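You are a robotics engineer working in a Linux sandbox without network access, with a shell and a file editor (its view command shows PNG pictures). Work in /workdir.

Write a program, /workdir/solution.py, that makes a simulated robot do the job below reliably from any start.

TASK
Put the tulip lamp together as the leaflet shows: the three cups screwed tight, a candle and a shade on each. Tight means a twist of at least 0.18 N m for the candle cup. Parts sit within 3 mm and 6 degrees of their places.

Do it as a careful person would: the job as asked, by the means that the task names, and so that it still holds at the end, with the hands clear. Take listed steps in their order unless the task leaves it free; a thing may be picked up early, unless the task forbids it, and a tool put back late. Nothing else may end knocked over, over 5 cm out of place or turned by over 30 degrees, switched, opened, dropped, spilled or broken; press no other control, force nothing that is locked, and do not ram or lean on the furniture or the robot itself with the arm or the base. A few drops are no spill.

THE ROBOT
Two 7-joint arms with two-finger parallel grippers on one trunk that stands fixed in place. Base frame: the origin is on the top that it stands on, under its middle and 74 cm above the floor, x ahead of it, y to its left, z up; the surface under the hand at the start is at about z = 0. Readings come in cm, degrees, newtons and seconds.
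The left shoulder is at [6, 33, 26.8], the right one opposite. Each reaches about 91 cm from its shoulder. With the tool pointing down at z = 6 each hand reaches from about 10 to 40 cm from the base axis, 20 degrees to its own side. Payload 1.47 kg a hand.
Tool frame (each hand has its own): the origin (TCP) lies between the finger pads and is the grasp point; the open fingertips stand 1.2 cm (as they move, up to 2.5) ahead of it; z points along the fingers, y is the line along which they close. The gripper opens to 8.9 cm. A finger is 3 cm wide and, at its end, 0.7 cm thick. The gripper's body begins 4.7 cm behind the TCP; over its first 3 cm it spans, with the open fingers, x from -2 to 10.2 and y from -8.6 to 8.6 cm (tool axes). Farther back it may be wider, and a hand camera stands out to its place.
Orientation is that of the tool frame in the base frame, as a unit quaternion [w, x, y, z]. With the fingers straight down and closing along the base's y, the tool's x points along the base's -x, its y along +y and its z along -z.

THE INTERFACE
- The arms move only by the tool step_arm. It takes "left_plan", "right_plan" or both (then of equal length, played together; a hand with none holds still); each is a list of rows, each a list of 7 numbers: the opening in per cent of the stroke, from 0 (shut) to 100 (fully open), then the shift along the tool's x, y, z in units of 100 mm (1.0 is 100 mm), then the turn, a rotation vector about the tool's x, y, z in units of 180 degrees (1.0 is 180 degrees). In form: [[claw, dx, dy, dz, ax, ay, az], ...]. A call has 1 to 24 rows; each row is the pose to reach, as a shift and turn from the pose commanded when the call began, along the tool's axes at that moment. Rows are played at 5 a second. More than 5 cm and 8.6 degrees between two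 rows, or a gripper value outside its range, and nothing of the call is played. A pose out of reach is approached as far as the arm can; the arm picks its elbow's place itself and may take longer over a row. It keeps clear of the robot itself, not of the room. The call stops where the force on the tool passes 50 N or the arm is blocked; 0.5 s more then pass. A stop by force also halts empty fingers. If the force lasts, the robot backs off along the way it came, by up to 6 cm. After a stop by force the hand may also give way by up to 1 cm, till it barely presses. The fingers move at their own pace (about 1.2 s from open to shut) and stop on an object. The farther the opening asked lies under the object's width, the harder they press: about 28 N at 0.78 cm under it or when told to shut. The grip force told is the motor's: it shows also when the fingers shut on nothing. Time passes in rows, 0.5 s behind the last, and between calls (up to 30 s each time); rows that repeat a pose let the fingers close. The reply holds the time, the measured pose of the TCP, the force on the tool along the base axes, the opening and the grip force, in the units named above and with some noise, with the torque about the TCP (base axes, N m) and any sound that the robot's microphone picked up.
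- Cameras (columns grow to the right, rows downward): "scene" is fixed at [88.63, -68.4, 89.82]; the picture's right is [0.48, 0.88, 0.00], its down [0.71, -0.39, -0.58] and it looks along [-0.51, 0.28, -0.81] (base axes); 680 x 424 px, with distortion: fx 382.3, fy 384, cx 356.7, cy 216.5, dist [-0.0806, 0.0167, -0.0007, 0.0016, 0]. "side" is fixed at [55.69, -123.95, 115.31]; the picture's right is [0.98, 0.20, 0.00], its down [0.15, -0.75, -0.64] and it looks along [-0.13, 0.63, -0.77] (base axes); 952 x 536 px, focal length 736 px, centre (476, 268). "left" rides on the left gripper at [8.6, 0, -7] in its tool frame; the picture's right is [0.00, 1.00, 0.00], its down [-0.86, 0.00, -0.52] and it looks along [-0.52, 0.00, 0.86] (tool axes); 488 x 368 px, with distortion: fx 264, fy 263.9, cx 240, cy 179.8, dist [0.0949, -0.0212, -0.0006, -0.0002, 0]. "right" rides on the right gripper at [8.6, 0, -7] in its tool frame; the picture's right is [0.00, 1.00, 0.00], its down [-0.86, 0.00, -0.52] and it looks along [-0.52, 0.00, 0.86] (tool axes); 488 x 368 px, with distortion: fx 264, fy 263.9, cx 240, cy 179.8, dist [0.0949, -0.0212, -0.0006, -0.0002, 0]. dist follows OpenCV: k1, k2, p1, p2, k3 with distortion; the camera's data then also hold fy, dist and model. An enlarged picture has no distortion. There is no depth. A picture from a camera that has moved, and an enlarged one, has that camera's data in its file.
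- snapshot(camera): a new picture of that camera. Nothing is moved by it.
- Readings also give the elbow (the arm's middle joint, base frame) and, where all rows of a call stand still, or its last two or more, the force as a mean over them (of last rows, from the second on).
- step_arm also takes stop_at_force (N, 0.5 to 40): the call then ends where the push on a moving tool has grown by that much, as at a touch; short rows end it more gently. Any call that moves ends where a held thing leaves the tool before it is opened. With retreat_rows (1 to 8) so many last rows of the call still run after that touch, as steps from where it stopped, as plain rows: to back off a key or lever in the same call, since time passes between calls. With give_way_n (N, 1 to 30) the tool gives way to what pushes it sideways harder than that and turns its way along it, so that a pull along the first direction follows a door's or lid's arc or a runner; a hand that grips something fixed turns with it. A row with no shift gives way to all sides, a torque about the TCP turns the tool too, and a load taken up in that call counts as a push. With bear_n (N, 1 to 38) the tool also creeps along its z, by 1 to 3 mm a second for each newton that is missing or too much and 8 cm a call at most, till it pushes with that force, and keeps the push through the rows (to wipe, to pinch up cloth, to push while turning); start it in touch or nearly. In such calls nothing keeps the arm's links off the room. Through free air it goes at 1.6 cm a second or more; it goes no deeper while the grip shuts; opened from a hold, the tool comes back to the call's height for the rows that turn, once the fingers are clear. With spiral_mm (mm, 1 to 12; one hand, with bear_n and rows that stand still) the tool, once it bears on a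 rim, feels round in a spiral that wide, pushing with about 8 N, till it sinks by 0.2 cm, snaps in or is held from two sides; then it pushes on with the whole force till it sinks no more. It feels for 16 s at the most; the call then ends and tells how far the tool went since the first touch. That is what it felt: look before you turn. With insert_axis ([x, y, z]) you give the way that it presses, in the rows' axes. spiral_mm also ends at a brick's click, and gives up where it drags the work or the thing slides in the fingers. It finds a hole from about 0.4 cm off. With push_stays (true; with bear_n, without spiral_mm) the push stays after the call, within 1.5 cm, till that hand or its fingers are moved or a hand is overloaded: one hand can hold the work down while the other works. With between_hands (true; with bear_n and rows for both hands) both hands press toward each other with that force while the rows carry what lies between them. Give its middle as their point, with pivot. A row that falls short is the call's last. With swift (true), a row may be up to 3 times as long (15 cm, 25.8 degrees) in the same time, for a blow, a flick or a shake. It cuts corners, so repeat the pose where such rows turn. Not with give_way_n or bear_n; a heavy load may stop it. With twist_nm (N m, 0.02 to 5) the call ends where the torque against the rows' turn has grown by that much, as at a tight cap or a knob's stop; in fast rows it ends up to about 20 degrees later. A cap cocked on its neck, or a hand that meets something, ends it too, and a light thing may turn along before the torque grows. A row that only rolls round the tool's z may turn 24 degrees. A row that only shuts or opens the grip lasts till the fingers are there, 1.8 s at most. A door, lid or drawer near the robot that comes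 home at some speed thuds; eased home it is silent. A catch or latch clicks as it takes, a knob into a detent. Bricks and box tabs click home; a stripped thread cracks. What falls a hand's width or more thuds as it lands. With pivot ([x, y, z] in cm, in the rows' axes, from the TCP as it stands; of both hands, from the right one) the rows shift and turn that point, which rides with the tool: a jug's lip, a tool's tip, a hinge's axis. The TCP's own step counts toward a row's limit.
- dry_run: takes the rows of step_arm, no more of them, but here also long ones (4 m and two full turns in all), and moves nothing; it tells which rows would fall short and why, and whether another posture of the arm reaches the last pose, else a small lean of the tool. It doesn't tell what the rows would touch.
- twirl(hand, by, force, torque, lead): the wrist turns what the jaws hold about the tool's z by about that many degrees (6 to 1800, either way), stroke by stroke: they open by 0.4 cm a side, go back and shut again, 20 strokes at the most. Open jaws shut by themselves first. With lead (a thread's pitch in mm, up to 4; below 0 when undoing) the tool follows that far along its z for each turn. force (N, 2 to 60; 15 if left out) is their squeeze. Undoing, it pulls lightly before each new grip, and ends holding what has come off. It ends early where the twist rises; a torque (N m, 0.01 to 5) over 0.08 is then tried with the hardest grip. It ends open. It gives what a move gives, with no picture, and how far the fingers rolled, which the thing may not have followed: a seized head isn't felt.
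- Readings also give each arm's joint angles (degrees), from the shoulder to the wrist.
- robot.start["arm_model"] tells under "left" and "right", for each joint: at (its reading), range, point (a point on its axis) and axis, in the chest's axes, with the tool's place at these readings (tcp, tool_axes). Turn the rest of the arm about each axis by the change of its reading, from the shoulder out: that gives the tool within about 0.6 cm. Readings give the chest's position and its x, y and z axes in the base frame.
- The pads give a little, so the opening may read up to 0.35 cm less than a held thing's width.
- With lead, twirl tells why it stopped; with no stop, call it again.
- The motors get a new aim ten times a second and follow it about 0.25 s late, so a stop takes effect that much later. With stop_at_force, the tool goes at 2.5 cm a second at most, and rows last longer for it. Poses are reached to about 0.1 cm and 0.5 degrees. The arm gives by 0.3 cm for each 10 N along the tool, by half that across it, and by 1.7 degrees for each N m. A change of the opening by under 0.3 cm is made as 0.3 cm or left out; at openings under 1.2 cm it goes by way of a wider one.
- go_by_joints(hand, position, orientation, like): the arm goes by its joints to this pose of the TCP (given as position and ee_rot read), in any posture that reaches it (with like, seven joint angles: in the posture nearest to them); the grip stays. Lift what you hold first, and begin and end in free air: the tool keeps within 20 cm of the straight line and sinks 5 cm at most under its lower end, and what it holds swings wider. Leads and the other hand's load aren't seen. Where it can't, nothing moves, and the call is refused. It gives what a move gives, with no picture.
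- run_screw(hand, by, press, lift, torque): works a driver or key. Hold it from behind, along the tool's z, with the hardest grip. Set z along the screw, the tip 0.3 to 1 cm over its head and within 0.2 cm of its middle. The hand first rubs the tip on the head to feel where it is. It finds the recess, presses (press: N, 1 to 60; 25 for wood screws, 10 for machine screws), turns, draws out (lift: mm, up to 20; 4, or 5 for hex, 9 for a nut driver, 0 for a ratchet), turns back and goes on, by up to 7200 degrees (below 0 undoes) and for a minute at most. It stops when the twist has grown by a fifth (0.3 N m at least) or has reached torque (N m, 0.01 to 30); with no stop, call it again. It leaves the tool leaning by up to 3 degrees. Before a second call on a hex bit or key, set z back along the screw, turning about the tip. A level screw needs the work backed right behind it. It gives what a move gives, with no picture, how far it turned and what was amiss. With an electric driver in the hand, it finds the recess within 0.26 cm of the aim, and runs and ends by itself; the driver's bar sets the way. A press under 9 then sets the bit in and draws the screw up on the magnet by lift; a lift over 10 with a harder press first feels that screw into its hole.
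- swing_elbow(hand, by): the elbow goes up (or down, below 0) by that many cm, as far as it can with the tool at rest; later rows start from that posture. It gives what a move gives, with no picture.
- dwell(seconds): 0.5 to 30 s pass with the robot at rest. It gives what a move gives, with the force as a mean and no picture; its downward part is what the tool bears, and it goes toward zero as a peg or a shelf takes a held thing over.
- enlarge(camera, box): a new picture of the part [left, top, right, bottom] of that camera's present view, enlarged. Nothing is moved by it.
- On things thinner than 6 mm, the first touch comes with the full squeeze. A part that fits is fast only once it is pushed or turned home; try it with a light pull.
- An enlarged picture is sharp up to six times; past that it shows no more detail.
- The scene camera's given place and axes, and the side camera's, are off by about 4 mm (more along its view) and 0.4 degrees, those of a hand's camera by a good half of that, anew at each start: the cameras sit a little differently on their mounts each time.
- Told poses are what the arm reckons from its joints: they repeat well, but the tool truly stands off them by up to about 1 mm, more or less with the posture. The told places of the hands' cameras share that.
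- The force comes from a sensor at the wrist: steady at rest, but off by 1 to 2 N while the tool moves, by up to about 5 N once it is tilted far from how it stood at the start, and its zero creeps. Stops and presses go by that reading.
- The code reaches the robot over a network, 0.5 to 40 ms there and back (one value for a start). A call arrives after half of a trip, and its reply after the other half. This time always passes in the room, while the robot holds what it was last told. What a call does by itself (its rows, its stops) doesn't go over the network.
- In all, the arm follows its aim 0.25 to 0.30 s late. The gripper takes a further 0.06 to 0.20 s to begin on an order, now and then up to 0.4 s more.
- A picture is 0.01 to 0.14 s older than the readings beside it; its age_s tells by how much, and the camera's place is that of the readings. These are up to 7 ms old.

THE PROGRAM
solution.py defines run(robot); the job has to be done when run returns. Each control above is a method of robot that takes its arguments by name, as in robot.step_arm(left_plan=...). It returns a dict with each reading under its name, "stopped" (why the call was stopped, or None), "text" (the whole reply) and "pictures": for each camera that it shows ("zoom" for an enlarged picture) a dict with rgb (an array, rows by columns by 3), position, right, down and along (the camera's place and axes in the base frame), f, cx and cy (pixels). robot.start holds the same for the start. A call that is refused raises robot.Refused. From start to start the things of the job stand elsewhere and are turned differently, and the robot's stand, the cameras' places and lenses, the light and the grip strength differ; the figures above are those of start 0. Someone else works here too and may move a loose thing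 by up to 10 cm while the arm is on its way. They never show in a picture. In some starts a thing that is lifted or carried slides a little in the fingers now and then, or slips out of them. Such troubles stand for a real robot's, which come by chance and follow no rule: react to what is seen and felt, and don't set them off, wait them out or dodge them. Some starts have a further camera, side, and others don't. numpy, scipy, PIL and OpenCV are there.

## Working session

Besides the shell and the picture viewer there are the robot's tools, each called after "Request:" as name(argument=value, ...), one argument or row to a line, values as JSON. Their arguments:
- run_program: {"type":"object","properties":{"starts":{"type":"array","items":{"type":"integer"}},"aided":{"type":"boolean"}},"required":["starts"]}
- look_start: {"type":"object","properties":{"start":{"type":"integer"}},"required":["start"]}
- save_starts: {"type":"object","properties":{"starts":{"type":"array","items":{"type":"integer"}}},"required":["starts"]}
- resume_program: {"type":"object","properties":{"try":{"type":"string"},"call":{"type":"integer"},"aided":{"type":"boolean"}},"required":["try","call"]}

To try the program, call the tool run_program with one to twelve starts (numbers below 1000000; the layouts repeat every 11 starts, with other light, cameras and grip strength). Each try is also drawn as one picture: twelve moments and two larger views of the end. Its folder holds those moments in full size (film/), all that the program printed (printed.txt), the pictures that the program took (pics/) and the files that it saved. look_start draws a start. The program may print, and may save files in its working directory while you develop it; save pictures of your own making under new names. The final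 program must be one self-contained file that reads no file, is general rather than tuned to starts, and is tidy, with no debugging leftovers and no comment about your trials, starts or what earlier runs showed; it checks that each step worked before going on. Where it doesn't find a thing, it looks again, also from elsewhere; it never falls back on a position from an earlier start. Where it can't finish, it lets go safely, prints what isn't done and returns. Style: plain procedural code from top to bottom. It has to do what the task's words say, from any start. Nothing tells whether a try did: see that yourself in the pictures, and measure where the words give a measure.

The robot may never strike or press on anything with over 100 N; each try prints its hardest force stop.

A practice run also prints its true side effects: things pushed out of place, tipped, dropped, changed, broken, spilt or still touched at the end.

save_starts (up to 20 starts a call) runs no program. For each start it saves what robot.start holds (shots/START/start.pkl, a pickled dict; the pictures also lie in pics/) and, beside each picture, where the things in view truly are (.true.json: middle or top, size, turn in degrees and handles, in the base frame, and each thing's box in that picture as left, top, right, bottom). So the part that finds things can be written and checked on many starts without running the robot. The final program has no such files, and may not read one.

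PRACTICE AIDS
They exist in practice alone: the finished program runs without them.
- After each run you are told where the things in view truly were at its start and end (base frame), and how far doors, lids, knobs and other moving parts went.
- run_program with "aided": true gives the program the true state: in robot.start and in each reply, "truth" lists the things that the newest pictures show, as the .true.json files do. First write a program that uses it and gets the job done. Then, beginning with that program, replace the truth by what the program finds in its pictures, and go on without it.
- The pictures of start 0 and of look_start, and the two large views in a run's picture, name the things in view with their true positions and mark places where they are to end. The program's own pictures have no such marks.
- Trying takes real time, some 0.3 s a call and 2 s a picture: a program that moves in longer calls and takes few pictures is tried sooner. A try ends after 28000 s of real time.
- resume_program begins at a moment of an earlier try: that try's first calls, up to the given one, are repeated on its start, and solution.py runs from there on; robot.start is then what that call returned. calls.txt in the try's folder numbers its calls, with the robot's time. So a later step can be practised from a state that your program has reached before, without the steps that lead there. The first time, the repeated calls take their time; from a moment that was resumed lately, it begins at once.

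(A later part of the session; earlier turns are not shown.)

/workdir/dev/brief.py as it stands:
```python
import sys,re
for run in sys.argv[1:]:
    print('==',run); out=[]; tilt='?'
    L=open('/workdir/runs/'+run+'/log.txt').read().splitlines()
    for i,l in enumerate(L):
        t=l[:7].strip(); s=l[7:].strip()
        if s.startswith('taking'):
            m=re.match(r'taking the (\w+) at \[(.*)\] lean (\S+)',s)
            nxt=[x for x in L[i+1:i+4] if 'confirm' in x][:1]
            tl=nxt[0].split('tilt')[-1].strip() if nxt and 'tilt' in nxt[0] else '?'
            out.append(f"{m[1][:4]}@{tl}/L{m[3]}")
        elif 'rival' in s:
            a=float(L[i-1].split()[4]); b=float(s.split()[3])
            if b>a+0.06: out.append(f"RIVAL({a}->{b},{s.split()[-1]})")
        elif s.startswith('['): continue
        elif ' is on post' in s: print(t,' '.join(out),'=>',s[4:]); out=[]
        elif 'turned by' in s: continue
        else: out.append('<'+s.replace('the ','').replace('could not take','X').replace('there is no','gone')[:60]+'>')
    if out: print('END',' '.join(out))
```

```bash
cd /workdir; python dev/brief.py 023_start27 023_start17 023_start31 | cut -c1-900; for s in 22 26 30 32 37 12 13; do python dev/brief.py 023_start$s | grep -E "==|<X|not |stuck|seems|gone|slipped" | sed 's/<STAGE[^>]*>/S/g' | cut -c1-420; done
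```

```text
== 023_start27
190.4 stem@0/L0 <STAGE drop stem -35> stem@104/L0 stem@104/L-30 stem@0/L0 => stem is on post 0
412.7 coll@0/L0 <STAGE rolled collar -30> coll@90/L0 coll@90/L0 coll@0/L0 <collar did not go down> => collar is on post 0
487.1 bran@0/L0 <STAGE drop branch -35> bran@0/L0 <branch has slipped out> bran@0/L0 => branch is on post 0
535.5 dish@0/L0 <STAGE drop dish -35> dish@0/L0 => dish is on post 0
631.8 dish@0/L0 <STAGE rolled dish -58> dish@0/L0 => dish is on post -1
726.6 dish@0/L16 <X dish: no room for hand> dish@0/L24 dish@0/L0 <STAGE drop dish -35> dish@0/L0 => dish is on post 1
914.5 cup@0/L0 <STAGE rolled cup -30> <STAGE no roll> cup@0/L0 RIVAL(0.42->0.92,90) cup@0/L0 => cup is on post 0
1189.2 cup@0/L-16 cup@0/L0 <STAGE rolled cup -30> <STAGE no roll> cup@?/L-16 <X cup: no way there> cup@?/L-24 <X cup: no way there> cup@?/L-30 <X cup: no way there> cup@?/L-35 <X cup: no way there> cup@?/L0 <X cup: no way there> cup@90/L-8 <X cup: no way there> cup@90/L8 cup@90/L-16 cup@0/L0 => cup is on post -1
1385.2 cup@90/L-16 cup@0/L0 <STAGE drop cup -35> cup@0/L0 => cup is on post 1
1440.0 cand@0/L0 <STAGE drop candle 35> cand@0/L0 => candle is on post 0
1528.1 cand@0/L0 <STAGE drop candle -45> cand@90/L-24 cand@0/L0 => candle is on post -1
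END cand@90/L0 cand@90/L-24 RIVAL(0.87->0.97,90) cand@90/L0 cand@90/L-24 cand@?/L0 <X candle: no way there> cand@?/L0 <X candle: no way there> cand@?/L0 <X candle: no way there> cand@?/L-8 <X candle: no way there> cand@?/L8 <X candle: no way there> cand@?/L-16 <X candle: no way there> cand@?/L16 <X candle: no way there> cand@?/L-8 <X candle: no way there> cand@?/L-8 <X candle: no way there> cand@?/L8 <X candle: no way there> cand@?/L8 <X candle: no way there> cand@?/L-16 <X candle: no way there> cand@?/L-16 <X candle: no way there> cand@?/L16 <X candle: no way there> cand@?/L16 <X candle: no way there> cand@?/L-24 <X candle: no way there> cand@?/L-30 <X candle: no way there> cand@?/L24 <X candle: no way there> cand@?/L-35 <X candle: no way there> cand@?/L-24 <X candle: no way there>
== 023_start17
162.1 stem@0/L0 <STAGE no roll> stem@0/L0 <gone stem at [ 60.8 -44.7]> <X stem: it is not between fingers> stem@0/L0 => stem is on post 0
257.2 coll@0/L0 <STAGE drop collar -35> coll@0/L-35 <collar has slipped out> coll@0/L0 => collar is on post 0
316.5 bran@0/L0 <STAGE drop branch 35> bran@0/L0 => branch is on post 0
430.5 dish@0/L0 <STAGE rolled dish -58> dish@0/L-8 dish@0/L0 => dish is on post 0
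507.4 dish@0/L-16 dish@0/L0 <STAGE drop dish -45> dish@0/L0 => dish is on post -1
586.4 dish@0/L-30 dish@0/L0 <STAGE drop dish -45> dish@0/L0 => dish is on post 1
816.0 cup@0/L0 <STAGE rolled cup -30> <STAGE rolled cup -30> cup@0/L0 RIVAL(0.59->0.95,180) cup@0/L0 => cup is on post 0
1063.2 cup@0/L0 <STAGE rolled cup -30> cup@0/L0 <gone cup at [21.1  0. ]> cup@0/L0 RIVAL(0.46->0.55,120) <gone cup at [21.3  1.4]> <X cup: it is not between fingers> cup@90/L-16 cup@0/L0 => cup is on post -1
END cup@180/L-16 cup@90/L-16 RIVAL(0.41->0.62,57) cup@57/L0 cup@?/L0 <X cup: no way there> cup@?/L0 <X cup: no way there> cup@?/L-8 <X cup: no way there> cup@?/L-16 <X cup: no way there> cup@?/L8 <X cup: no way there> cup@?/L8 <X cup: no way there> cup@?/L-8 <X cup: no way there> cup@?/L16 <X cup: no way there> cup@?/L16 <X cup: no way there> cup@?/L-16 <X cup: no way there> cup@?/L-24 <X cup: no way there> cup@?/L-30 <X cup: no way there> cup@?/L24 <X cup: no way there> cup@?/L24 <X cup: no way there> cup@?/L-35 <X cup: no way there> cup@?/L-30 <X cup: no way there> cup@?/L-24 <X cup: no way there> cup@?/L32 <X cup: no way there> cup@?/L-35 <X cup: no way there> cup@?/L32 <X cup: no way there> cup@?/L42 <X cup: no way there>
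== 023_start31
232.3 stem@0/L8 stem@0/L0 <STAGE rolled stem -30> stem@104/L-30 stem@0/L0 => stem is on post 0
313.8 coll@0/L0 <gone collar at [27.2 14.5]> <X collar: it is not between fingers> <STAGE pick failed> coll@0/L0 => collar is on post 0
365.4 bran@0/L0 <STAGE drop branch 50> bran@0/L0 => branch is on post 0
458.2 dish@0/L0 <STAGE rolled dish -58> dish@0/L0 => dish is on post 0
513.1 dish@0/L0 <STAGE drop dish -35> dish@0/L0 => dish is on post -1
646.4 dish@0/L32 dish@0/L0 <STAGE rolled dish -58> dish@0/L0 => dish is on post 1
854.9 cup@0/L0 <STAGE rolled cup -30> <STAGE no roll> cup@0/L-16 cup@0/L0 => cup is on post 0
1065.3 cup@90/L-16 <cup has slipped out> cup@0/L0 RIVAL(0.44->0.9,57) cup@57/L16 cup@0/L0 <STAGE drop cup -45> cup@0/L0 => cup is on post -1
1309.4 cup@0/L-30 cup@0/L0 <STAGE drop cup -45> cup@120/L-16 <cup has slipped out> cup@0/L-8 RIVAL(0.37->0.9,57) cup@57/L-8 cup@57/L0 cup@0/L0 => cup is on post 1
1362.9 cand@0/L0 <STAGE drop candle 60> cand@0/L0 => candle is on post 0
1458.8 cand@0/L0 <gone candle at [ 29.6 -36.8]> cand@0/L-16 cand@0/L0 <STAGE drop straight> cand@0/L0 => candle is on post -1
2502.8 cand@90/L-30 RIVAL(0.87->0.96,90) cand@90/L-24 cand@0/L0 <STAGE drop straight> cand@0/L0 <candle did not go down> <candle did not go down> <candle did not go down> <candle did not go down> cand@0/L0 <candle did not go down> <candle did not go down> <candle did not go down> <candle does not sit well in fingers> cand@0/L0 <candle did not go down> <candle did not go down> <candle does not sit well in fingers> cand@0/L0 <gone candle at [ 22.5 -10.3]> cand@0/L0 RIVAL(0.58->0.94,90) cand@90/L0 cand@90/L-24 cand@0/L0 => candle is on post 1
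2632.2 shad@0/L0 <STAGE rolled shade -30> <STAGE rolled shade -30> shad@0/L0 RIVAL(0.47->0.93,180) shad@0/L0 => shade is on post -1
2765.7 shad@0/L0 <STAGE rolled shade -30> <STAGE no roll> shad@90/L-16 shad@0/L0 => shade is on post 1
2916.6 shad@180/L-16 shad@90/L-16 <a move was not finished: stopped (right hand): held thing le> <shade has slipped out> shad@90/L-16 shad@0/L0 <STAGE drop straight> shad@0/L0 => shade is on post 0
== 023_start22
488.1 bran@0/L-16 bran@0/L0 S bran@90/L0 bran@90/L0 bran@0/L0 <gone branch at [36.6  9. ]> bran@0/L0 => branch is on post 0
796.1 dish@180/L-24 dish@0/L0 <gone dish at [27.2 14.5]> dish@0/L0 S dish@0/L0 => dish is on post 1
== 023_start26
225.8 stem@0/L0 S RIVAL(0.49->0.84,104) S stem@104/L-30 <gone block at [24.3 89.9]> stem@0/L0 => stem is on post 0
338.4 bran@0/L0 S <gone dish at [53.1 25.2]> bran@0/L0 => branch is on post 0
686.1 dish@180/L-24 dish@0/L0 <gone dish at [58. 33.]> dish@0/L0 S dish@0/L0 => dish is on post 1
== 023_start30
665.3 dish@180/L-30 <gone dish at [  2.9 -18.9]> <X dish: it is not between fingers> dish@0/L-30 dish@0/L0 S dish@0/L0 => dish is on post 1
== 023_start32
265.2 stem@0/L0 S S stem@104/L-35 <gone cup at [45.2 42.5]> stem@0/L0 => stem is on post 0
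465.0 coll@0/L0 <gone collar at [45.  42.7]> coll@0/L0 S coll@90/L0 RIVAL(0.89->0.96,90) coll@90/L0 <collar has slipped out> coll@90/L0 coll@0/L0 <collar has slipped out> coll@0/L0 => collar is on post 0
703.6 dish@0/L0 <dish has slipped out> S dish@0/L0 => dish is on post -1
1090.1 cup@0/L0 <cup has slipped out> cup@0/L0 S cup@57/L0 cup@0/L0 => cup is on post -1
2000.7 shad@0/L-16 shad@0/L0 <gone block at [-33.7  64.4]> S S shad@90/L-16 shad@0/L0 => shade is on post 1
== 023_start37
262.4 stem@0/L0 <gone stem at [11.3 -1.9]> <X stem: it is not between fingers> stem@0/L0 <gone dish at [22.3 32.8]> S stem@104/L0 stem@104/L-30 stem@0/L0 => stem is on post 0
710.7 dish@180/L-24 dish@0/L0 <gone dish at [30.3 47. ]> dish@0/L0 S dish@0/L0 => dish is on post 1
== 023_start12
500.3 dish@0/L0 <gone dish at [-28.4 -25.6]> dish@0/L0 S dish@0/L0 <gone dish at [15.1  8.7]> <X dish: it is not between fingers> dish@0/L0 => dish is on post 0
661.3 dish@0/L-16 dish@0/L0 S dish@0/L0 RIVAL(0.59->0.81,180) dish@180/L-24 <a move was not finished: stopped (right hand): held thing le> <dish has slipped out> dish@0/L0 => dish is on post 1
882.1 cup@0/L0 S S cup@90/L0 <gone cup at [27.2 -3.4]> cup@90/L-16 cup@0/L0 => cup is on post 0
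1382.3 cup@0/L-35 cup@0/L0 S S cup@0/L0 <gone cup at [19.9  0.6]> cup@0/L0 RIVAL(0.43->0.53,120) <gone cup at [20.5  1.7]> cup@90/L-16 cup@0/L0 => cup is on post 1
1635.1 cand@?/L-35 <gone candle at [ -0.6 -37.8]> cand@90/L0 <gone candle at [ 30.8 -49.5]> cand@90/L-24 cand@0/L0 S cand@0/L0 => candle is on post 1
1729.9 shad@0/L0 <gone shade at [ 53.8 -39.4]> S S shad@0/L0 => shade is on post -1
== 023_start13
339.5 coll@0/L0 <gone collar at [55.2 36.7]> <X collar: it is not between fingers> coll@0/L0 <gone cup at [61.5 54. ]> S coll@0/L0 => collar is on post 0
```

```bash
cd /workdir; wc -l src/*.py dev/*.py; cat dev/build.sh; ls runs | tail -15
```

```text
    54 src/a_head.py
   121 src/b_shapes.py
   296 src/c_pictures.py
   207 src/d_finding.py
   229 src/e_motion.py
   238 src/f_looking.py
   405 src/g_picking.py
   310 src/h_building.py
    79 dev/ba.py
    68 dev/base0.py
    19 dev/brief.py
    36 dev/dbg.py
     4 dev/ed.py
    24 dev/grid.py
    37 dev/kin0.py
     9 dev/layouts.py
    57 dev/lib.py
    50 dev/mc.py
     1 dev/model10.py
    10 dev/mont.py
    18 dev/ortho.py
     9 dev/raw.py
     0 dev/resume.py
    10 dev/show.py
    17 dev/st.py
    59 dev/stage.py
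    21 dev/stats.py
    27 dev/t1.py
    10 dev/t2.py
    97 dev/t3.py
    24 dev/t_a.py
     7 dev/t_ba1.py
     6 dev/t_ba2.py
    19 dev/t_ba3.py
    29 dev/t_find.py
    37 dev/t_held.py
    20 dev/t_route.py
    34 dev/t_survey.py
     8 dev/truth.py
  2706 total
cd /workdir; (for f in src/*.py; do cat $f; echo; echo; done; cat dev/dbg.py $1; echo "RESUME = r'''"; cat dev/resume.py; echo "'''") > solution.py; python -c "import solution"; wc -l solution.py
022_start28
022_start29
022_start30
022_start31
022_start32
023_start12
023_start13
023_start17
023_start22
023_start26
023_start27
023_start30
023_start31
023_start32
023_start37
```

```bash
cd /workdir; cat src/a_*.py src/b_*.py
```

```text
"""Puts the tulip lamp together: stem, collar, branch, dishes, cups, candles, shades.

Lengths are in cm, angles in degrees, forces in N.  A pose is a point p and a matrix R whose
columns are the axes.  A thing is a dict with its kind and the pose of the middle of its underside.
"""
import cv2
import numpy as np
from scipy.spatial.transform import Rotation

X, Y, Z = np.eye(3)
world = {}


# ---------------------------------------------------------------- small geometry

def turn(axis, degrees):
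    return Rotation.from_rotvec(np.asarray(axis, float) * np.radians(degrees)).as_matrix()


def heading(degrees):
    return np.array([np.cos(np.radians(degrees)), np.sin(np.radians(degrees)), 0.0])


def azimuth(v):
    return np.degrees(np.arctan2(v[..., 1], v[..., 0]))


def wrap(degrees):
    return (degrees + 180) % 360 - 180


def unit(v):
    return v / (np.linalg.norm(v, axis=-1, keepdims=True) + 1e-12)


def angle_between(a, b):
    return np.degrees(np.arccos(np.clip(a @ b, -1, 1)))


def turn_onto(a, b):
    """The smallest rotation that takes direction a to direction b."""
    return turn(unit(np.cross(a, b)), angle_between(a, b))


def level_distance(a, b):
    return np.linalg.norm((a - b)[..., :2], axis=-1)


def tool_down(yaw, lean=0.0):
    """Fingers down and the camera's side towards yaw; a positive lean swings the fingers that way."""
    x = heading(yaw)
    return np.column_stack([x, np.cross(-Z, x), -Z]) @ turn(Y, lean)


# ---------------------------------------------------------------- shapes

def lathe(profile, creases=(), p=(0, 0, 0), R=np.eye(3)):
    """A solid of revolution.  profile: (radius, height) round its section; creases: corners seen as lines."""
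    profile = np.array(profile, float)
    radius, top = profile.max(0)
    section = np.zeros((int(top * 40) + 3, int(radius * 40) + 3), np.uint8)
    outline = np.round(profile * 40 + [0, 1]).astype(np.int32)
    cv2.fillPoly(section, [outline], 1)
    return dict(profile=profile, creases=creases, p=np.array(p, float), R=R,
                half=np.array([radius, radius, top / 2]), section=cv2.erode(section, np.ones((3, 3))) > 0)


def rod(radius, a, b):
    a, b = np.array(a, float), np.array(b, float)
    length = np.linalg.norm(b - a)
    return lathe([(0, 0), (radius, 0), (radius, length), (0, length)], (), a, turn_onto(Z, unit(b - a)))


def box(size, p=(0, 0, 0), R=np.eye(3)):
    """A box that stands with the middle of its underside at p."""
    return dict(p=np.array(p, float), R=R, half=np.array(size, float) / 2)


def stud(p):
    return lathe([(0, 0), (0.3, 0), (0.3, 1.48), (0.2, 1.6), (0, 1.6)], (), p)


def branch_solids():
    solids = [lathe([(0, 0), (1.5, 0), (1.4, 0.4), (1.25, 0.9), (1.12, 2.5), (1.28, 3.0), (1.48, 3.4), (0, 3.4)], (6,)),
              box((1.34, 0.84, 0.04), (0, 0, 3.36))]
    bends = [(1.1, 1.6), (2.3, 2.35), (3.2, 2.62), (4.0, 2.3), (4.9, 1.1), (5.8, 0.54), (7.3, 0.52)]
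    for side in (-1, 1):
        solids += [lathe([(0, 0), (1.28, 0), (1.28, 0.98), (0, 0.98)], (2,), (side * ARM, 0, 0)), stud((side * ARM, 0, 1))]
        solids += [rod(0.4, (side * a[0], 0, a[1]), (side * b[0], 0, b[1])) for a, b in zip(bends, bends[1:])]
    return solids


ARM = 8.5
SHAPES = {
    "stem": [lathe([(0.77, 0), (1.45, 0), (1.45, 0.4), (2.08, 1.3), (2.16, 2.2), (1.52, 3.6), (1.22, 4.5),
                    (1.4, 5.2), (0.77, 5.2)], (0, 1, 7, 8))],
    "collar": [lathe([(0.9, 0), (1.5, 0), (1.7, 0.2), (1.7, 1.0), (1.5, 1.2), (0.9, 1.2), (0.78, 1.07), (0.78, 0.13)],
                     (3, 4, 5, 6))],
    "branch": branch_solids(),
    "dish": [lathe([(0.43, 0), (1.3, 0), (2.66, 0.6), (2.81, 1.2), (2.61, 1.2), (2.42, 0.67), (1.3, 0.4), (0.35, 0.4)],
                   (0, 3, 4, 5, 7))],
    "cup": [lathe([(0.33, 0), (1.2, 0), (1.2, 0.8), (2.1, 1.4), (2.1, 2.4), (1.55, 2.4), (1.55, 3.37), (1.4, 3.6),
                   (1.12, 3.6), (1.04, 3.46), (1.04, 1.8), (0.33, 1.8)], (0, 1, 4, 5, 7, 8, 9))],
    "candle": [lathe([(0, 0), (0.87, 0), (0.97, 0.2), (0.97, 6.4), (0.4, 7.0), (0, 7.0)], (3,))],
    "shade": [lathe([(1.65, 0), (1.96, 0), (1.9, 1.1), (2.57, 2.17), (2.87, 3.6), (2.7, 5.2), (2.36, 6.9),
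                     (2.47, 7.6), (2.9, 8.5), (2.65, 8.5), (2.17, 7.0), (2.55, 3.6), (1.6, 1.1)], (0, 1, 8, 9))],
    "foot": [lathe([(0, 0), (5.98, 0), (5.98, 0.58), (1.6, 2.0), (0, 2.0)]),
             lathe([(0, 0), (0.7, 0), (0.7, 6.4), (0, 6.4)], (), (0, 0, 2)),
             box((1.2, 0.7, 3.4), (0, 0, 8.4)), stud((0, 0, 11.8))],
    "block": [box((15.0, 5.0, 2.1))],
    "leaflet": [box((42.0, 0.3, 30.3), (0, -9.4, 0), turn(X, -30))],
    "column": [lathe([(0, 0), (6.4, 0), (6.4, 1.0), (0, 1.0)]), rod(4.8, (0, 0, 0), (0, 0, 32))],
    "trunk": [rod(5.4, (0, 0, 0), (0, 0, 8)), box((21, 5.5, 3.5), (-2, 0, 8)), rod(2.3, (-0.5, 0, 10), (-14, 0, 75))],
}
SHAPES.update(key=SHAPES["foot"][2:3], pin=SHAPES["foot"][1::2])
BULK = dict(SHAPES, branch=[box((19.6, 3.0, 3.4))], leaflet=SHAPES["leaflet"] + [box((42, 14, 9), (0, 3, 0))])
BULK_SEEN = dict(SHAPES, leaflet=SHAPES["leaflet"] + [box((42, 0.3, 22), (0, 9.6, 0), turn(X, 22)), box((42, 19, 0.3))])


def thing(kind, p, R=np.eye(3)):
    return dict(kind=kind, p=np.array(p, float), R=R)


def solids_of(things, shapes=SHAPES):
    """The solids of these things, placed in the base frame."""
    return [dict(s, p=t["p"] + t["R"] @ s["p"], R=t["R"] @ s["R"]) for t in things for s in shapes[t["kind"]]]


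def height_of(kind):
    return max(s["p"][2] + 2 * s["half"][2] * s["R"][2, 2] for s in SHAPES[kind])


def radius_of(kind):
    return SHAPES[kind][0]["half"][0]


def middle(t):
    return t["p"] + t["R"][:, 2] * height_of(t["kind"]) / 2


def hull_rings(solid, count=24):
    """Rings of points, (rings, count, 3); each two neighbours span one convex piece of the solid."""
    if "profile" in solid:
        around = np.linspace(0, 2 * np.pi, count, endpoint=False)
        r, z = solid["profile"].T[:, :, None]
        local = np.stack([r * np.cos(around), r * np.sin(around), z + 0 * around], -1)
    else:
        local = np.array([[(x, y, z) for x in (-1, 1) for y in (-1, 1)] for z in (0, 2)]) * solid["half"]
    return local @ solid["R"].T + solid["p"]


def distance_to(solid, points):
    """Signed distance from points to the cylinder or box that bounds the solid."""
    local = np.abs((points - solid["p"]) @ solid["R"] - [0, 0, solid["half"][2]])
    if "profile" in solid:
        local = np.stack([np.hypot(local[..., 0], local[..., 1]), local[..., 2]], -1) - solid["half"][1:]
    else:
        local = local - solid["half"]
    return np.linalg.norm(np.maximum(local, 0), axis=-1) + np.minimum(local.max(-1), 0)


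def fingertip(opening):
    """How far the fingertips stand ahead of the TCP at this opening."""
    return np.sqrt(5.5 ** 2 - (opening / 2 - 0.9) ** 2) - 3.0


def finger_solids(p, R, opening):
    solids = []
    for side in (-1, 1):
        for thickness, back in ((0.95, 0.0), (1.5, 0.75), (2.6, 3.4)):
            corner = np.array([0, side * (opening + thickness) / 2, fingertip(opening) - 7])
            solids.append(box((3.1, thickness, 7 - back), p + R @ corner, R))
    return solids
```

```bash
cd /workdir; cat src/c_*.py
```

```text
# ---------------------------------------------------------------- pictures

def view_of(shot, camera, screens):
    """A picture without distortion, with its camera's pose; screens are solids that hide part of it."""
    R = np.column_stack([shot["right"], shot["down"], shot["along"]])
    view = dict(rgb=shot["rgb"], f=shot["f"], centre=np.array([shot["cx"], shot["cy"]]), camera=camera,
                told=(np.array(shot["position"], float), R), screens=screens)
    view["inside"] = shot.get("inside", np.ones(shot["rgb"].shape[:2], bool))
    smooth = cv2.GaussianBlur(np.sqrt(shot["rgb"].astype(np.float32) + 12) * 22, (0, 0), 1.1)
    gx, gy = (cv2.Sobel(smooth, cv2.CV_32F, *order, scale=1 / 8) for order in ((1, 0), (0, 1)))
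    view["tensor"] = np.dstack([(gx * gx).mean(2), (gx * gy).mean(2), (gy * gy).mean(2)])
    xx, xy, yy = cv2.split(view["tensor"])
    view["grain"] = max(0.6, 2.2 * float(np.sqrt(np.percentile((xx + yy)[view["inside"]], 20))))
    view["lines"] = np.dstack([xx - yy, 2 * xy]) / (xx + yy + (2 * view["grain"]) ** 2)[:, :, None]
    return mounted(view)


def mounted(view):
    """Corrects the told pose of a view by what has been measured of its camera's mount."""
    (p, R), mount = view["told"], world["mount"].get(view["camera"], np.zeros(6))
    view.update(p=p + R @ mount[:3], R=R @ Rotation.from_rotvec(mount[3:]).as_matrix())
    return view


def project(view, points):
    local = (points - view["p"]) @ view["R"]
    return local[..., :2] / np.maximum(local[..., 2:], 0.5) * view["f"] + view["centre"]


def point_at(view, pixel, height):
    """The point at this height that shows at this pixel."""
    ray = view["R"] @ np.r_[(pixel - view["centre"]) / view["f"], 1]
    return view["p"] + ray * (height - view["p"][2]) / min(ray[2], -0.05)


def sample(image, pixels):
    """The image's values at these pixels; zero outside it."""
    column, row = np.moveaxis(np.round(pixels).astype(int), -1, 0)
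    inside = (column >= 0) & (row >= 0) & (column < image.shape[1]) & (row < image.shape[0])
    values = image[row * inside, column * inside]
    return values * inside.reshape(inside.shape + (1,) * (image.ndim - 2))


def silhouette(view, solids):
    mask = np.zeros(view["rgb"].shape[:2], np.uint8)
    for solid in solids:
        rings = hull_rings(solid)
        depths = ((rings - view["p"]) @ view["R"][:, 2] - 1.0)[:, :, None]
        for a, b, depth_a, depth_b in zip(rings, rings[1:], depths, depths[1:]):
            cut = a + (b - a) * depth_a / (depth_a - depth_b + 1e-9)
            corners = np.vstack([a, b, cut])[np.vstack([depth_a, depth_b, -depth_a * depth_b])[:, 0] > 0]
            if len(corners) > 2:
                pixels = project(view, corners).round().astype(np.int32)
                cv2.fillConvexPoly(mask, cv2.convexHull(pixels), 1)
    return mask > 0


def thickness(mask):
    """For each pixel of the mask, its distance from the nearest one outside."""
    return cv2.distanceTransform(mask.astype(np.uint8), cv2.DIST_L2, 5)


def grown(mask, pixels):
    """The mask widened by so many pixels, or narrowed where that is negative."""
    return thickness(~mask) <= pixels if pixels > 0 else thickness(mask) > -pixels


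def stitched(shots):
    """One picture from enlarged tiles of the same view."""
    f = max(shot["f"] for shot in shots)
    corners = np.array([(np.array(corner) - [s["cx"], s["cy"]]) * f / s["f"]
                        for s in shots for corner in ((0, 0), s["rgb"].shape[1::-1])])
    centre, size = -corners.min(0), tuple(np.ptp(corners, axis=0).astype(int))
    total = np.zeros((size[1], size[0], 4), np.float32)
    for s in shots:
        rows, columns = s["rgb"].shape[:2]
        weight = np.outer(np.bartlett(rows), np.bartlett(columns))[:, :, None] ** 2
        tile = (np.dstack([s["rgb"], np.ones((rows, columns))]) * weight).astype(np.float32)
        scale = f / s["f"]
        total += cv2.warpAffine(tile, np.c_[scale * np.eye(2), centre - scale * np.array([s["cx"], s["cy"]])], size)
    rgb = (total[:, :, :3] / np.maximum(total[:, :, 3:], 1e-20)).clip(0, 255).astype(np.uint8)
    inside = cv2.erode((total[:, :, 3] > 0).astype(np.uint8), np.ones((9, 9)), borderValue=0) > 0
    return dict(shots[0], rgb=rgb, f=f, cx=centre[0], cy=centre[1], inside=inside)


# ---------------------------------------------------------------- fitting shapes to edges

def lathe_edges(solid, eye, spacing):
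    profile = solid["profile"]
    runs = np.roll(profile, -1, 0) - profile
    normals = unit(runs[:, ::-1] * [1, -1])
    away, bearing = np.hypot(eye[0], eye[1]) + 1e-9, np.arctan2(eye[1], eye[0])
    pieces = []
    for i, (r, z) in enumerate(profile):
        if r > 0:
            around = np.linspace(0, 2 * np.pi, int(6.3 * r / spacing) + 3, endpoint=False)
            faces = normals[[i - 1, i]]
            facing = faces[:, :1] * (away * np.cos(around - bearing) - r) + faces[:, 1:] * (eye[2] - z) > 0
            around = around[facing.any(0) if i in solid["creases"] else facing[0] != facing[1]]
            cos, sin = np.cos(around), np.sin(around)
            pieces.append(np.column_stack([r * cos, r * sin, z + 0 * cos, -sin, cos, 0 * cos]))
        if normals[i, 0] > 0.01:
            cosine = (r - normals[i, 1] * (eye[2] - z) / normals[i, 0]) / away
            count = int(np.linalg.norm(runs[i]) / spacing) + 1
            for side in (-1, 1) if abs(cosine) < 1 else ():
                around = bearing + side * np.arccos(cosine)
                plane = np.array([[np.cos(around), np.sin(around), 0], Z])
                points = (profile[i] + np.outer((np.arange(count) + 0.5) / count, runs[i])) @ plane
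                pieces.append(np.hstack([points, np.tile(unit(runs[i]) @ plane, (count, 1))]))
    return np.vstack(pieces)


def box_edges(solid, eye, spacing):
    half, axes = solid["half"], np.eye(3)
    eye = eye - half[2] * Z
    pieces = [np.zeros((0, 6))]
    for i, j, k in ((0, 1, 2), (1, 2, 0), (2, 0, 1)):
        count = int(2 * half[i] / spacing) + 1
        line = np.outer((np.arange(count) + 0.5) / count * 2 - 1, half[i] * axes[i]) + half[2] * Z
        for a, b in ((-1, -1), (-1, 1), (1, -1), (1, 1)):
            if a * eye[j] > half[j] or b * eye[k] > half[k]:
                points = line + a * half[j] * axes[j] + b * half[k] * axes[k]
                pieces.append(np.hstack([points, np.tile(axes[i], (count, 1))]))
    return np.vstack(pieces)


def hidden(points, eye, solids):
    """Which of the points lie behind or in the solids."""
    behind = np.zeros(len(points), bool)
    rays = unit(eye - points)
    lengths = np.linalg.norm(eye - points, axis=1)
    for solid in solids:
        half = solid["half"] - 0.02
        start, ray = (points - solid["p"]) @ solid["R"] - solid["half"][2] * Z, rays @ solid["R"] + 1e-9
        a, b = (-half - start) / ray, (half - start) / ray
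        near, far = np.maximum(np.minimum(a, b).max(1), 0), np.minimum(np.maximum(a, b).min(1), lengths)
        through = np.flatnonzero((far > near) & ~behind)
        if "profile" in solid and len(through):
            steps = np.linspace(near[through], far[through], int(8 * half.max()) % 64 + 24)
            x, y, z = np.moveaxis(start[through] + steps[:, :, None] * ray[through], -1, 0)
            cells = np.stack([np.hypot(x, y) * 40, (z + solid["half"][2]) * 40 + 1], -1)
            through = through[sample(solid["section"], cells).any(0)]
        behind[through] = True
    return behind


def in_line(solids, eye, target, radius):
    """The solids that may stand between the eye and a ball."""
    if not solids:
        return []
    centres = np.array([s["p"] + s["R"][:, 2] * s["half"][2] for s in solids])
    reach = np.linalg.norm([s["half"] for s in solids], axis=1) + radius
    line = eye - target
    nearest = target + np.outer(np.clip((centres - target) @ line / (line @ line), 0, 1), line)
    return [s for s, near in zip(solids, np.linalg.norm(centres - nearest, axis=1) < reach) if near]


def distance_seen(view, things):
    return np.linalg.norm(view.get("focus", [middle(things[0])])[0] - view["p"])


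def edges(view, things, others=()):
    """The things' edges that the view can show: points, their normals in the picture, and their share of all."""
    solids = solids_of(things)
    corners = project(view, np.vstack([hull_rings(s, 6).reshape(-1, 3) for s in solids]))
    if (corners.max(0) < 0).any() or (corners.min(0) > view["rgb"].shape[1::-1]).any():
        return np.zeros((0, 3)), np.zeros((0, 2)), 0.0
    spacing = max(0.08, 3.0 * distance_seen(view, things) / view["f"])
    pieces = []
    for s in solids:
        local = (lathe_edges if "profile" in s else box_edges)(s, (view["p"] - s["p"]) @ s["R"], spacing)
        pieces.append(np.hstack([local[:, :3] @ s["R"].T + s["p"], local[:, 3:] @ s["R"].T]))
    found = np.vstack(pieces)
    if "focus" in view:
        found = found[np.linalg.norm(found[:, :3] - view["focus"][0], axis=1) < view["focus"][1]]
    found = found[~hidden(found[:, :3], view["p"], solids)]
    whole = max(len(found), 1)
    found = found[sample(view["inside"], project(view, found[:, :3])) & ((found[:, :3] - view["p"]) @ view["R"][:, 2] > 2)]
    if len(found):
        centre = found[:, :3].mean(0)
        radius = np.linalg.norm(found[:, :3] - centre, axis=1).max()
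        screens = in_line(view["screens"] + solids_of(others), view["p"], centre, radius)
        found = found[~hidden(found[:, :3], view["p"], screens)]
    points = found[:, :3]
    along = unit(project(view, points + 0.01 * found[:, 3:]) - project(view, points))
    return points, along[:, ::-1] * [-1, 1], len(found) / whole


def agreement(view, pixels, normals):
    """From -1 to 1: how well the picture shows edges with these normals at these pixels."""
    doubled = np.column_stack([normals[:, 0] ** 2 - normals[:, 1] ** 2, 2 * normals[:, 0] * normals[:, 1]])
    return (sample(view["lines"], pixels) * doubled).sum(-1)


def moved(things, twist, pivot):
    """The things after a shift twist[:3] and a turn twist[3:] (radians) about the pivot."""
    R = Rotation.from_rotvec(twist[3:]).as_matrix()
    return [dict(t, p=pivot + twist[:3] + R @ (t["p"] - pivot), R=R @ t["R"]) for t in things]


def level_twists(reach, step, turns=(0,)):
    """A grid of moves over the table."""
    shifts = np.arange(-round(reach / step), round(reach / step) + 1) * step
    return np.array([(x, y, 0, 0, 0, np.radians(a)) for x in shifts for y in shifts for a in turns])


def search(views, things, twists, others=(), pivot=None):
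    """The things after that one of the twists which lays their edges best on the pictures."""
    pivot = middle(things[0]) if pivot is None else pivot
    turns = Rotation.from_rotvec(twists[:, 3:]).as_matrix().transpose(0, 2, 1)
    scores = -1e-3 * np.linalg.norm(twists, axis=1)
    for view in views:
        points, normals, _ = edges(view, things, others)
        every = len(points) // 100 + 1
        placed = (points[::every] - pivot) @ turns + pivot + twists[:, None, :3]
        scores += every * agreement(view, project(view, placed), normals[::every]).sum(1)
    return moved(things, twists[scores.argmax()], pivot)


def edge_offsets(view, points, normals, reach):
    """How far, in pixels along its normal, the picture's edge lies from each point, and a weight for that."""
    steps = np.linspace(-reach, reach, int(4 * reach) + 1)
    at = (project(view, points)[:, None] + steps[:, None] * normals[:, None]).astype(np.float32)
    xx, xy, yy = np.moveaxis(cv2.remap(view["tensor"], at, None, cv2.INTER_LINEAR), -1, 0)
    across = normals[:, :1] ** 2 * xx + 2 * normals[:, :1] * normals[:, 1:] * xy + normals[:, 1:] ** 2 * yy
    strength = np.sqrt(np.maximum(across, 0))
    before, here, after = strength[:, :-2], strength[:, 1:-1], strength[:, 2:]
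    straight = (across / (xx + yy + 1e-6))[:, 1:-1] ** 4
    worth = ((here >= before) & (here > after)) * straight * here ** 2 / (here ** 2 + (4 * view["grain"]) ** 2)
    worth = worth * np.exp(-2 * (steps[1:-1] / reach) ** 2)
    best = np.arange(len(points)), worth.argmax(1)
    fine = (after - before)[best] / np.maximum((2 * here - before - after)[best], 1e-6) / 2
    return steps[1:-1][best[1]] + fine.clip(-0.5, 0.5) * (steps[1] - steps[0]), worth[best]


def edge_equations(view, things, others, reach):
    """Weighted equations g @ (shift of the point) = offset that would bring the edges onto the picture's."""
    points, normals, _ = edges(view, things, others)
    if len(points) == 0:
        return points, points, np.zeros(0)
    depth = (points - view["p"]) @ view["R"][:, 2]
    offsets, weights = edge_offsets(view, points, normals, max(2.5, reach * view["f"] / np.median(depth)))
    g = np.einsum("nkc,nc->nk", project(view, points[:, None] + 0.01 * np.eye(3)) - project(view, points)[:, None], normals) / 0.01
    scale = np.sqrt(weights) / (1.0 + 0.05 * view["f"] / depth)
    return points, g * scale[:, None], offsets * scale


def freedom(shifts=(), turns=()):
    """The ways in which a fit may move a thing: shifts in cm and turns in degrees, each as far as is likely."""
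    return np.array([np.r_[s, 0, 0, 0] for s in shifts] + [np.r_[0, 0, 0, np.radians(t)] for t in turns])


def refine(views, things, ways, others=(), pivot=None, reaches=(0.25, 0.15, 0.1, 0.08)):
    """The things, moved in the given ways till their edges lie on those in the pictures."""
    pivot = middle(things[0]) if pivot is None else pivot
    amounts = np.zeros(len(ways))
    for reach in reaches:
        twist = amounts @ ways
        rows, offsets = [np.eye(len(ways))], [-amounts]
        for view in views:
            points, g, offset = edge_equations(view, moved(things, twist, pivot), others, reach)
            rows.append(np.hstack([g, np.cross(points - pivot - twist[:3], g)]) @ ways.T)
            offsets.append(offset)
        amounts = amounts + np.linalg.lstsq(np.vstack(rows), np.concatenate(offsets), rcond=None)[0]
    return moved(things, amounts @ ways, pivot)


def edge_match(view, things, others=()):
    """How well the picture shows the things' edges (0 to 1), and what share of them is in view."""
    points, normals, share = edges(view, things, others)
    if len(points) < 8:
        return 0.0, 0.0
    slack = 0.5 + 0.04 * view["f"] / distance_seen(view, things)
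    pixels = project(view, points) + np.array([-slack, 0, slack])[:, None, None] * normals
    return float(agreement(view, pixels, normals).max(0).mean()), share


def calibrate(views, things):
    """Fits the mount of the views' camera together with the level place of things that they all show."""
    camera, pivot = views[0]["camera"], things[0]["p"]
    likely = np.r_[[0.25] * 3, [np.radians(0.3)] * 3]
    ways = freedom([X, Y])
    for reach in (0.6, 0.4, 0.3, 0.2, 0.15, 0.1, 0.08, 0.08):
        mount = world["mount"].get(camera, np.zeros(6))
        rows, offsets = [np.eye(8)], [np.r_[-mount / likely, 0, 0]]
        for view in views:
            points, g, offset = edge_equations(mounted(view), things, (), reach)
            own = -np.hstack([g @ view["R"], np.cross(points - view["p"], g) @ view["R"]]) * likely
            rows.append(np.hstack([own, g[:, :2]]) * 0.3)
            offsets.append(offset * 0.3)
        change = np.linalg.lstsq(np.vstack(rows), np.concatenate(offsets), rcond=None)[0]
        world["mount"][camera] = mount + change[:6] * likely
        things = moved(things, change[6:] @ ways, pivot)
    for view in views:
        mounted(view)
    return things
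```

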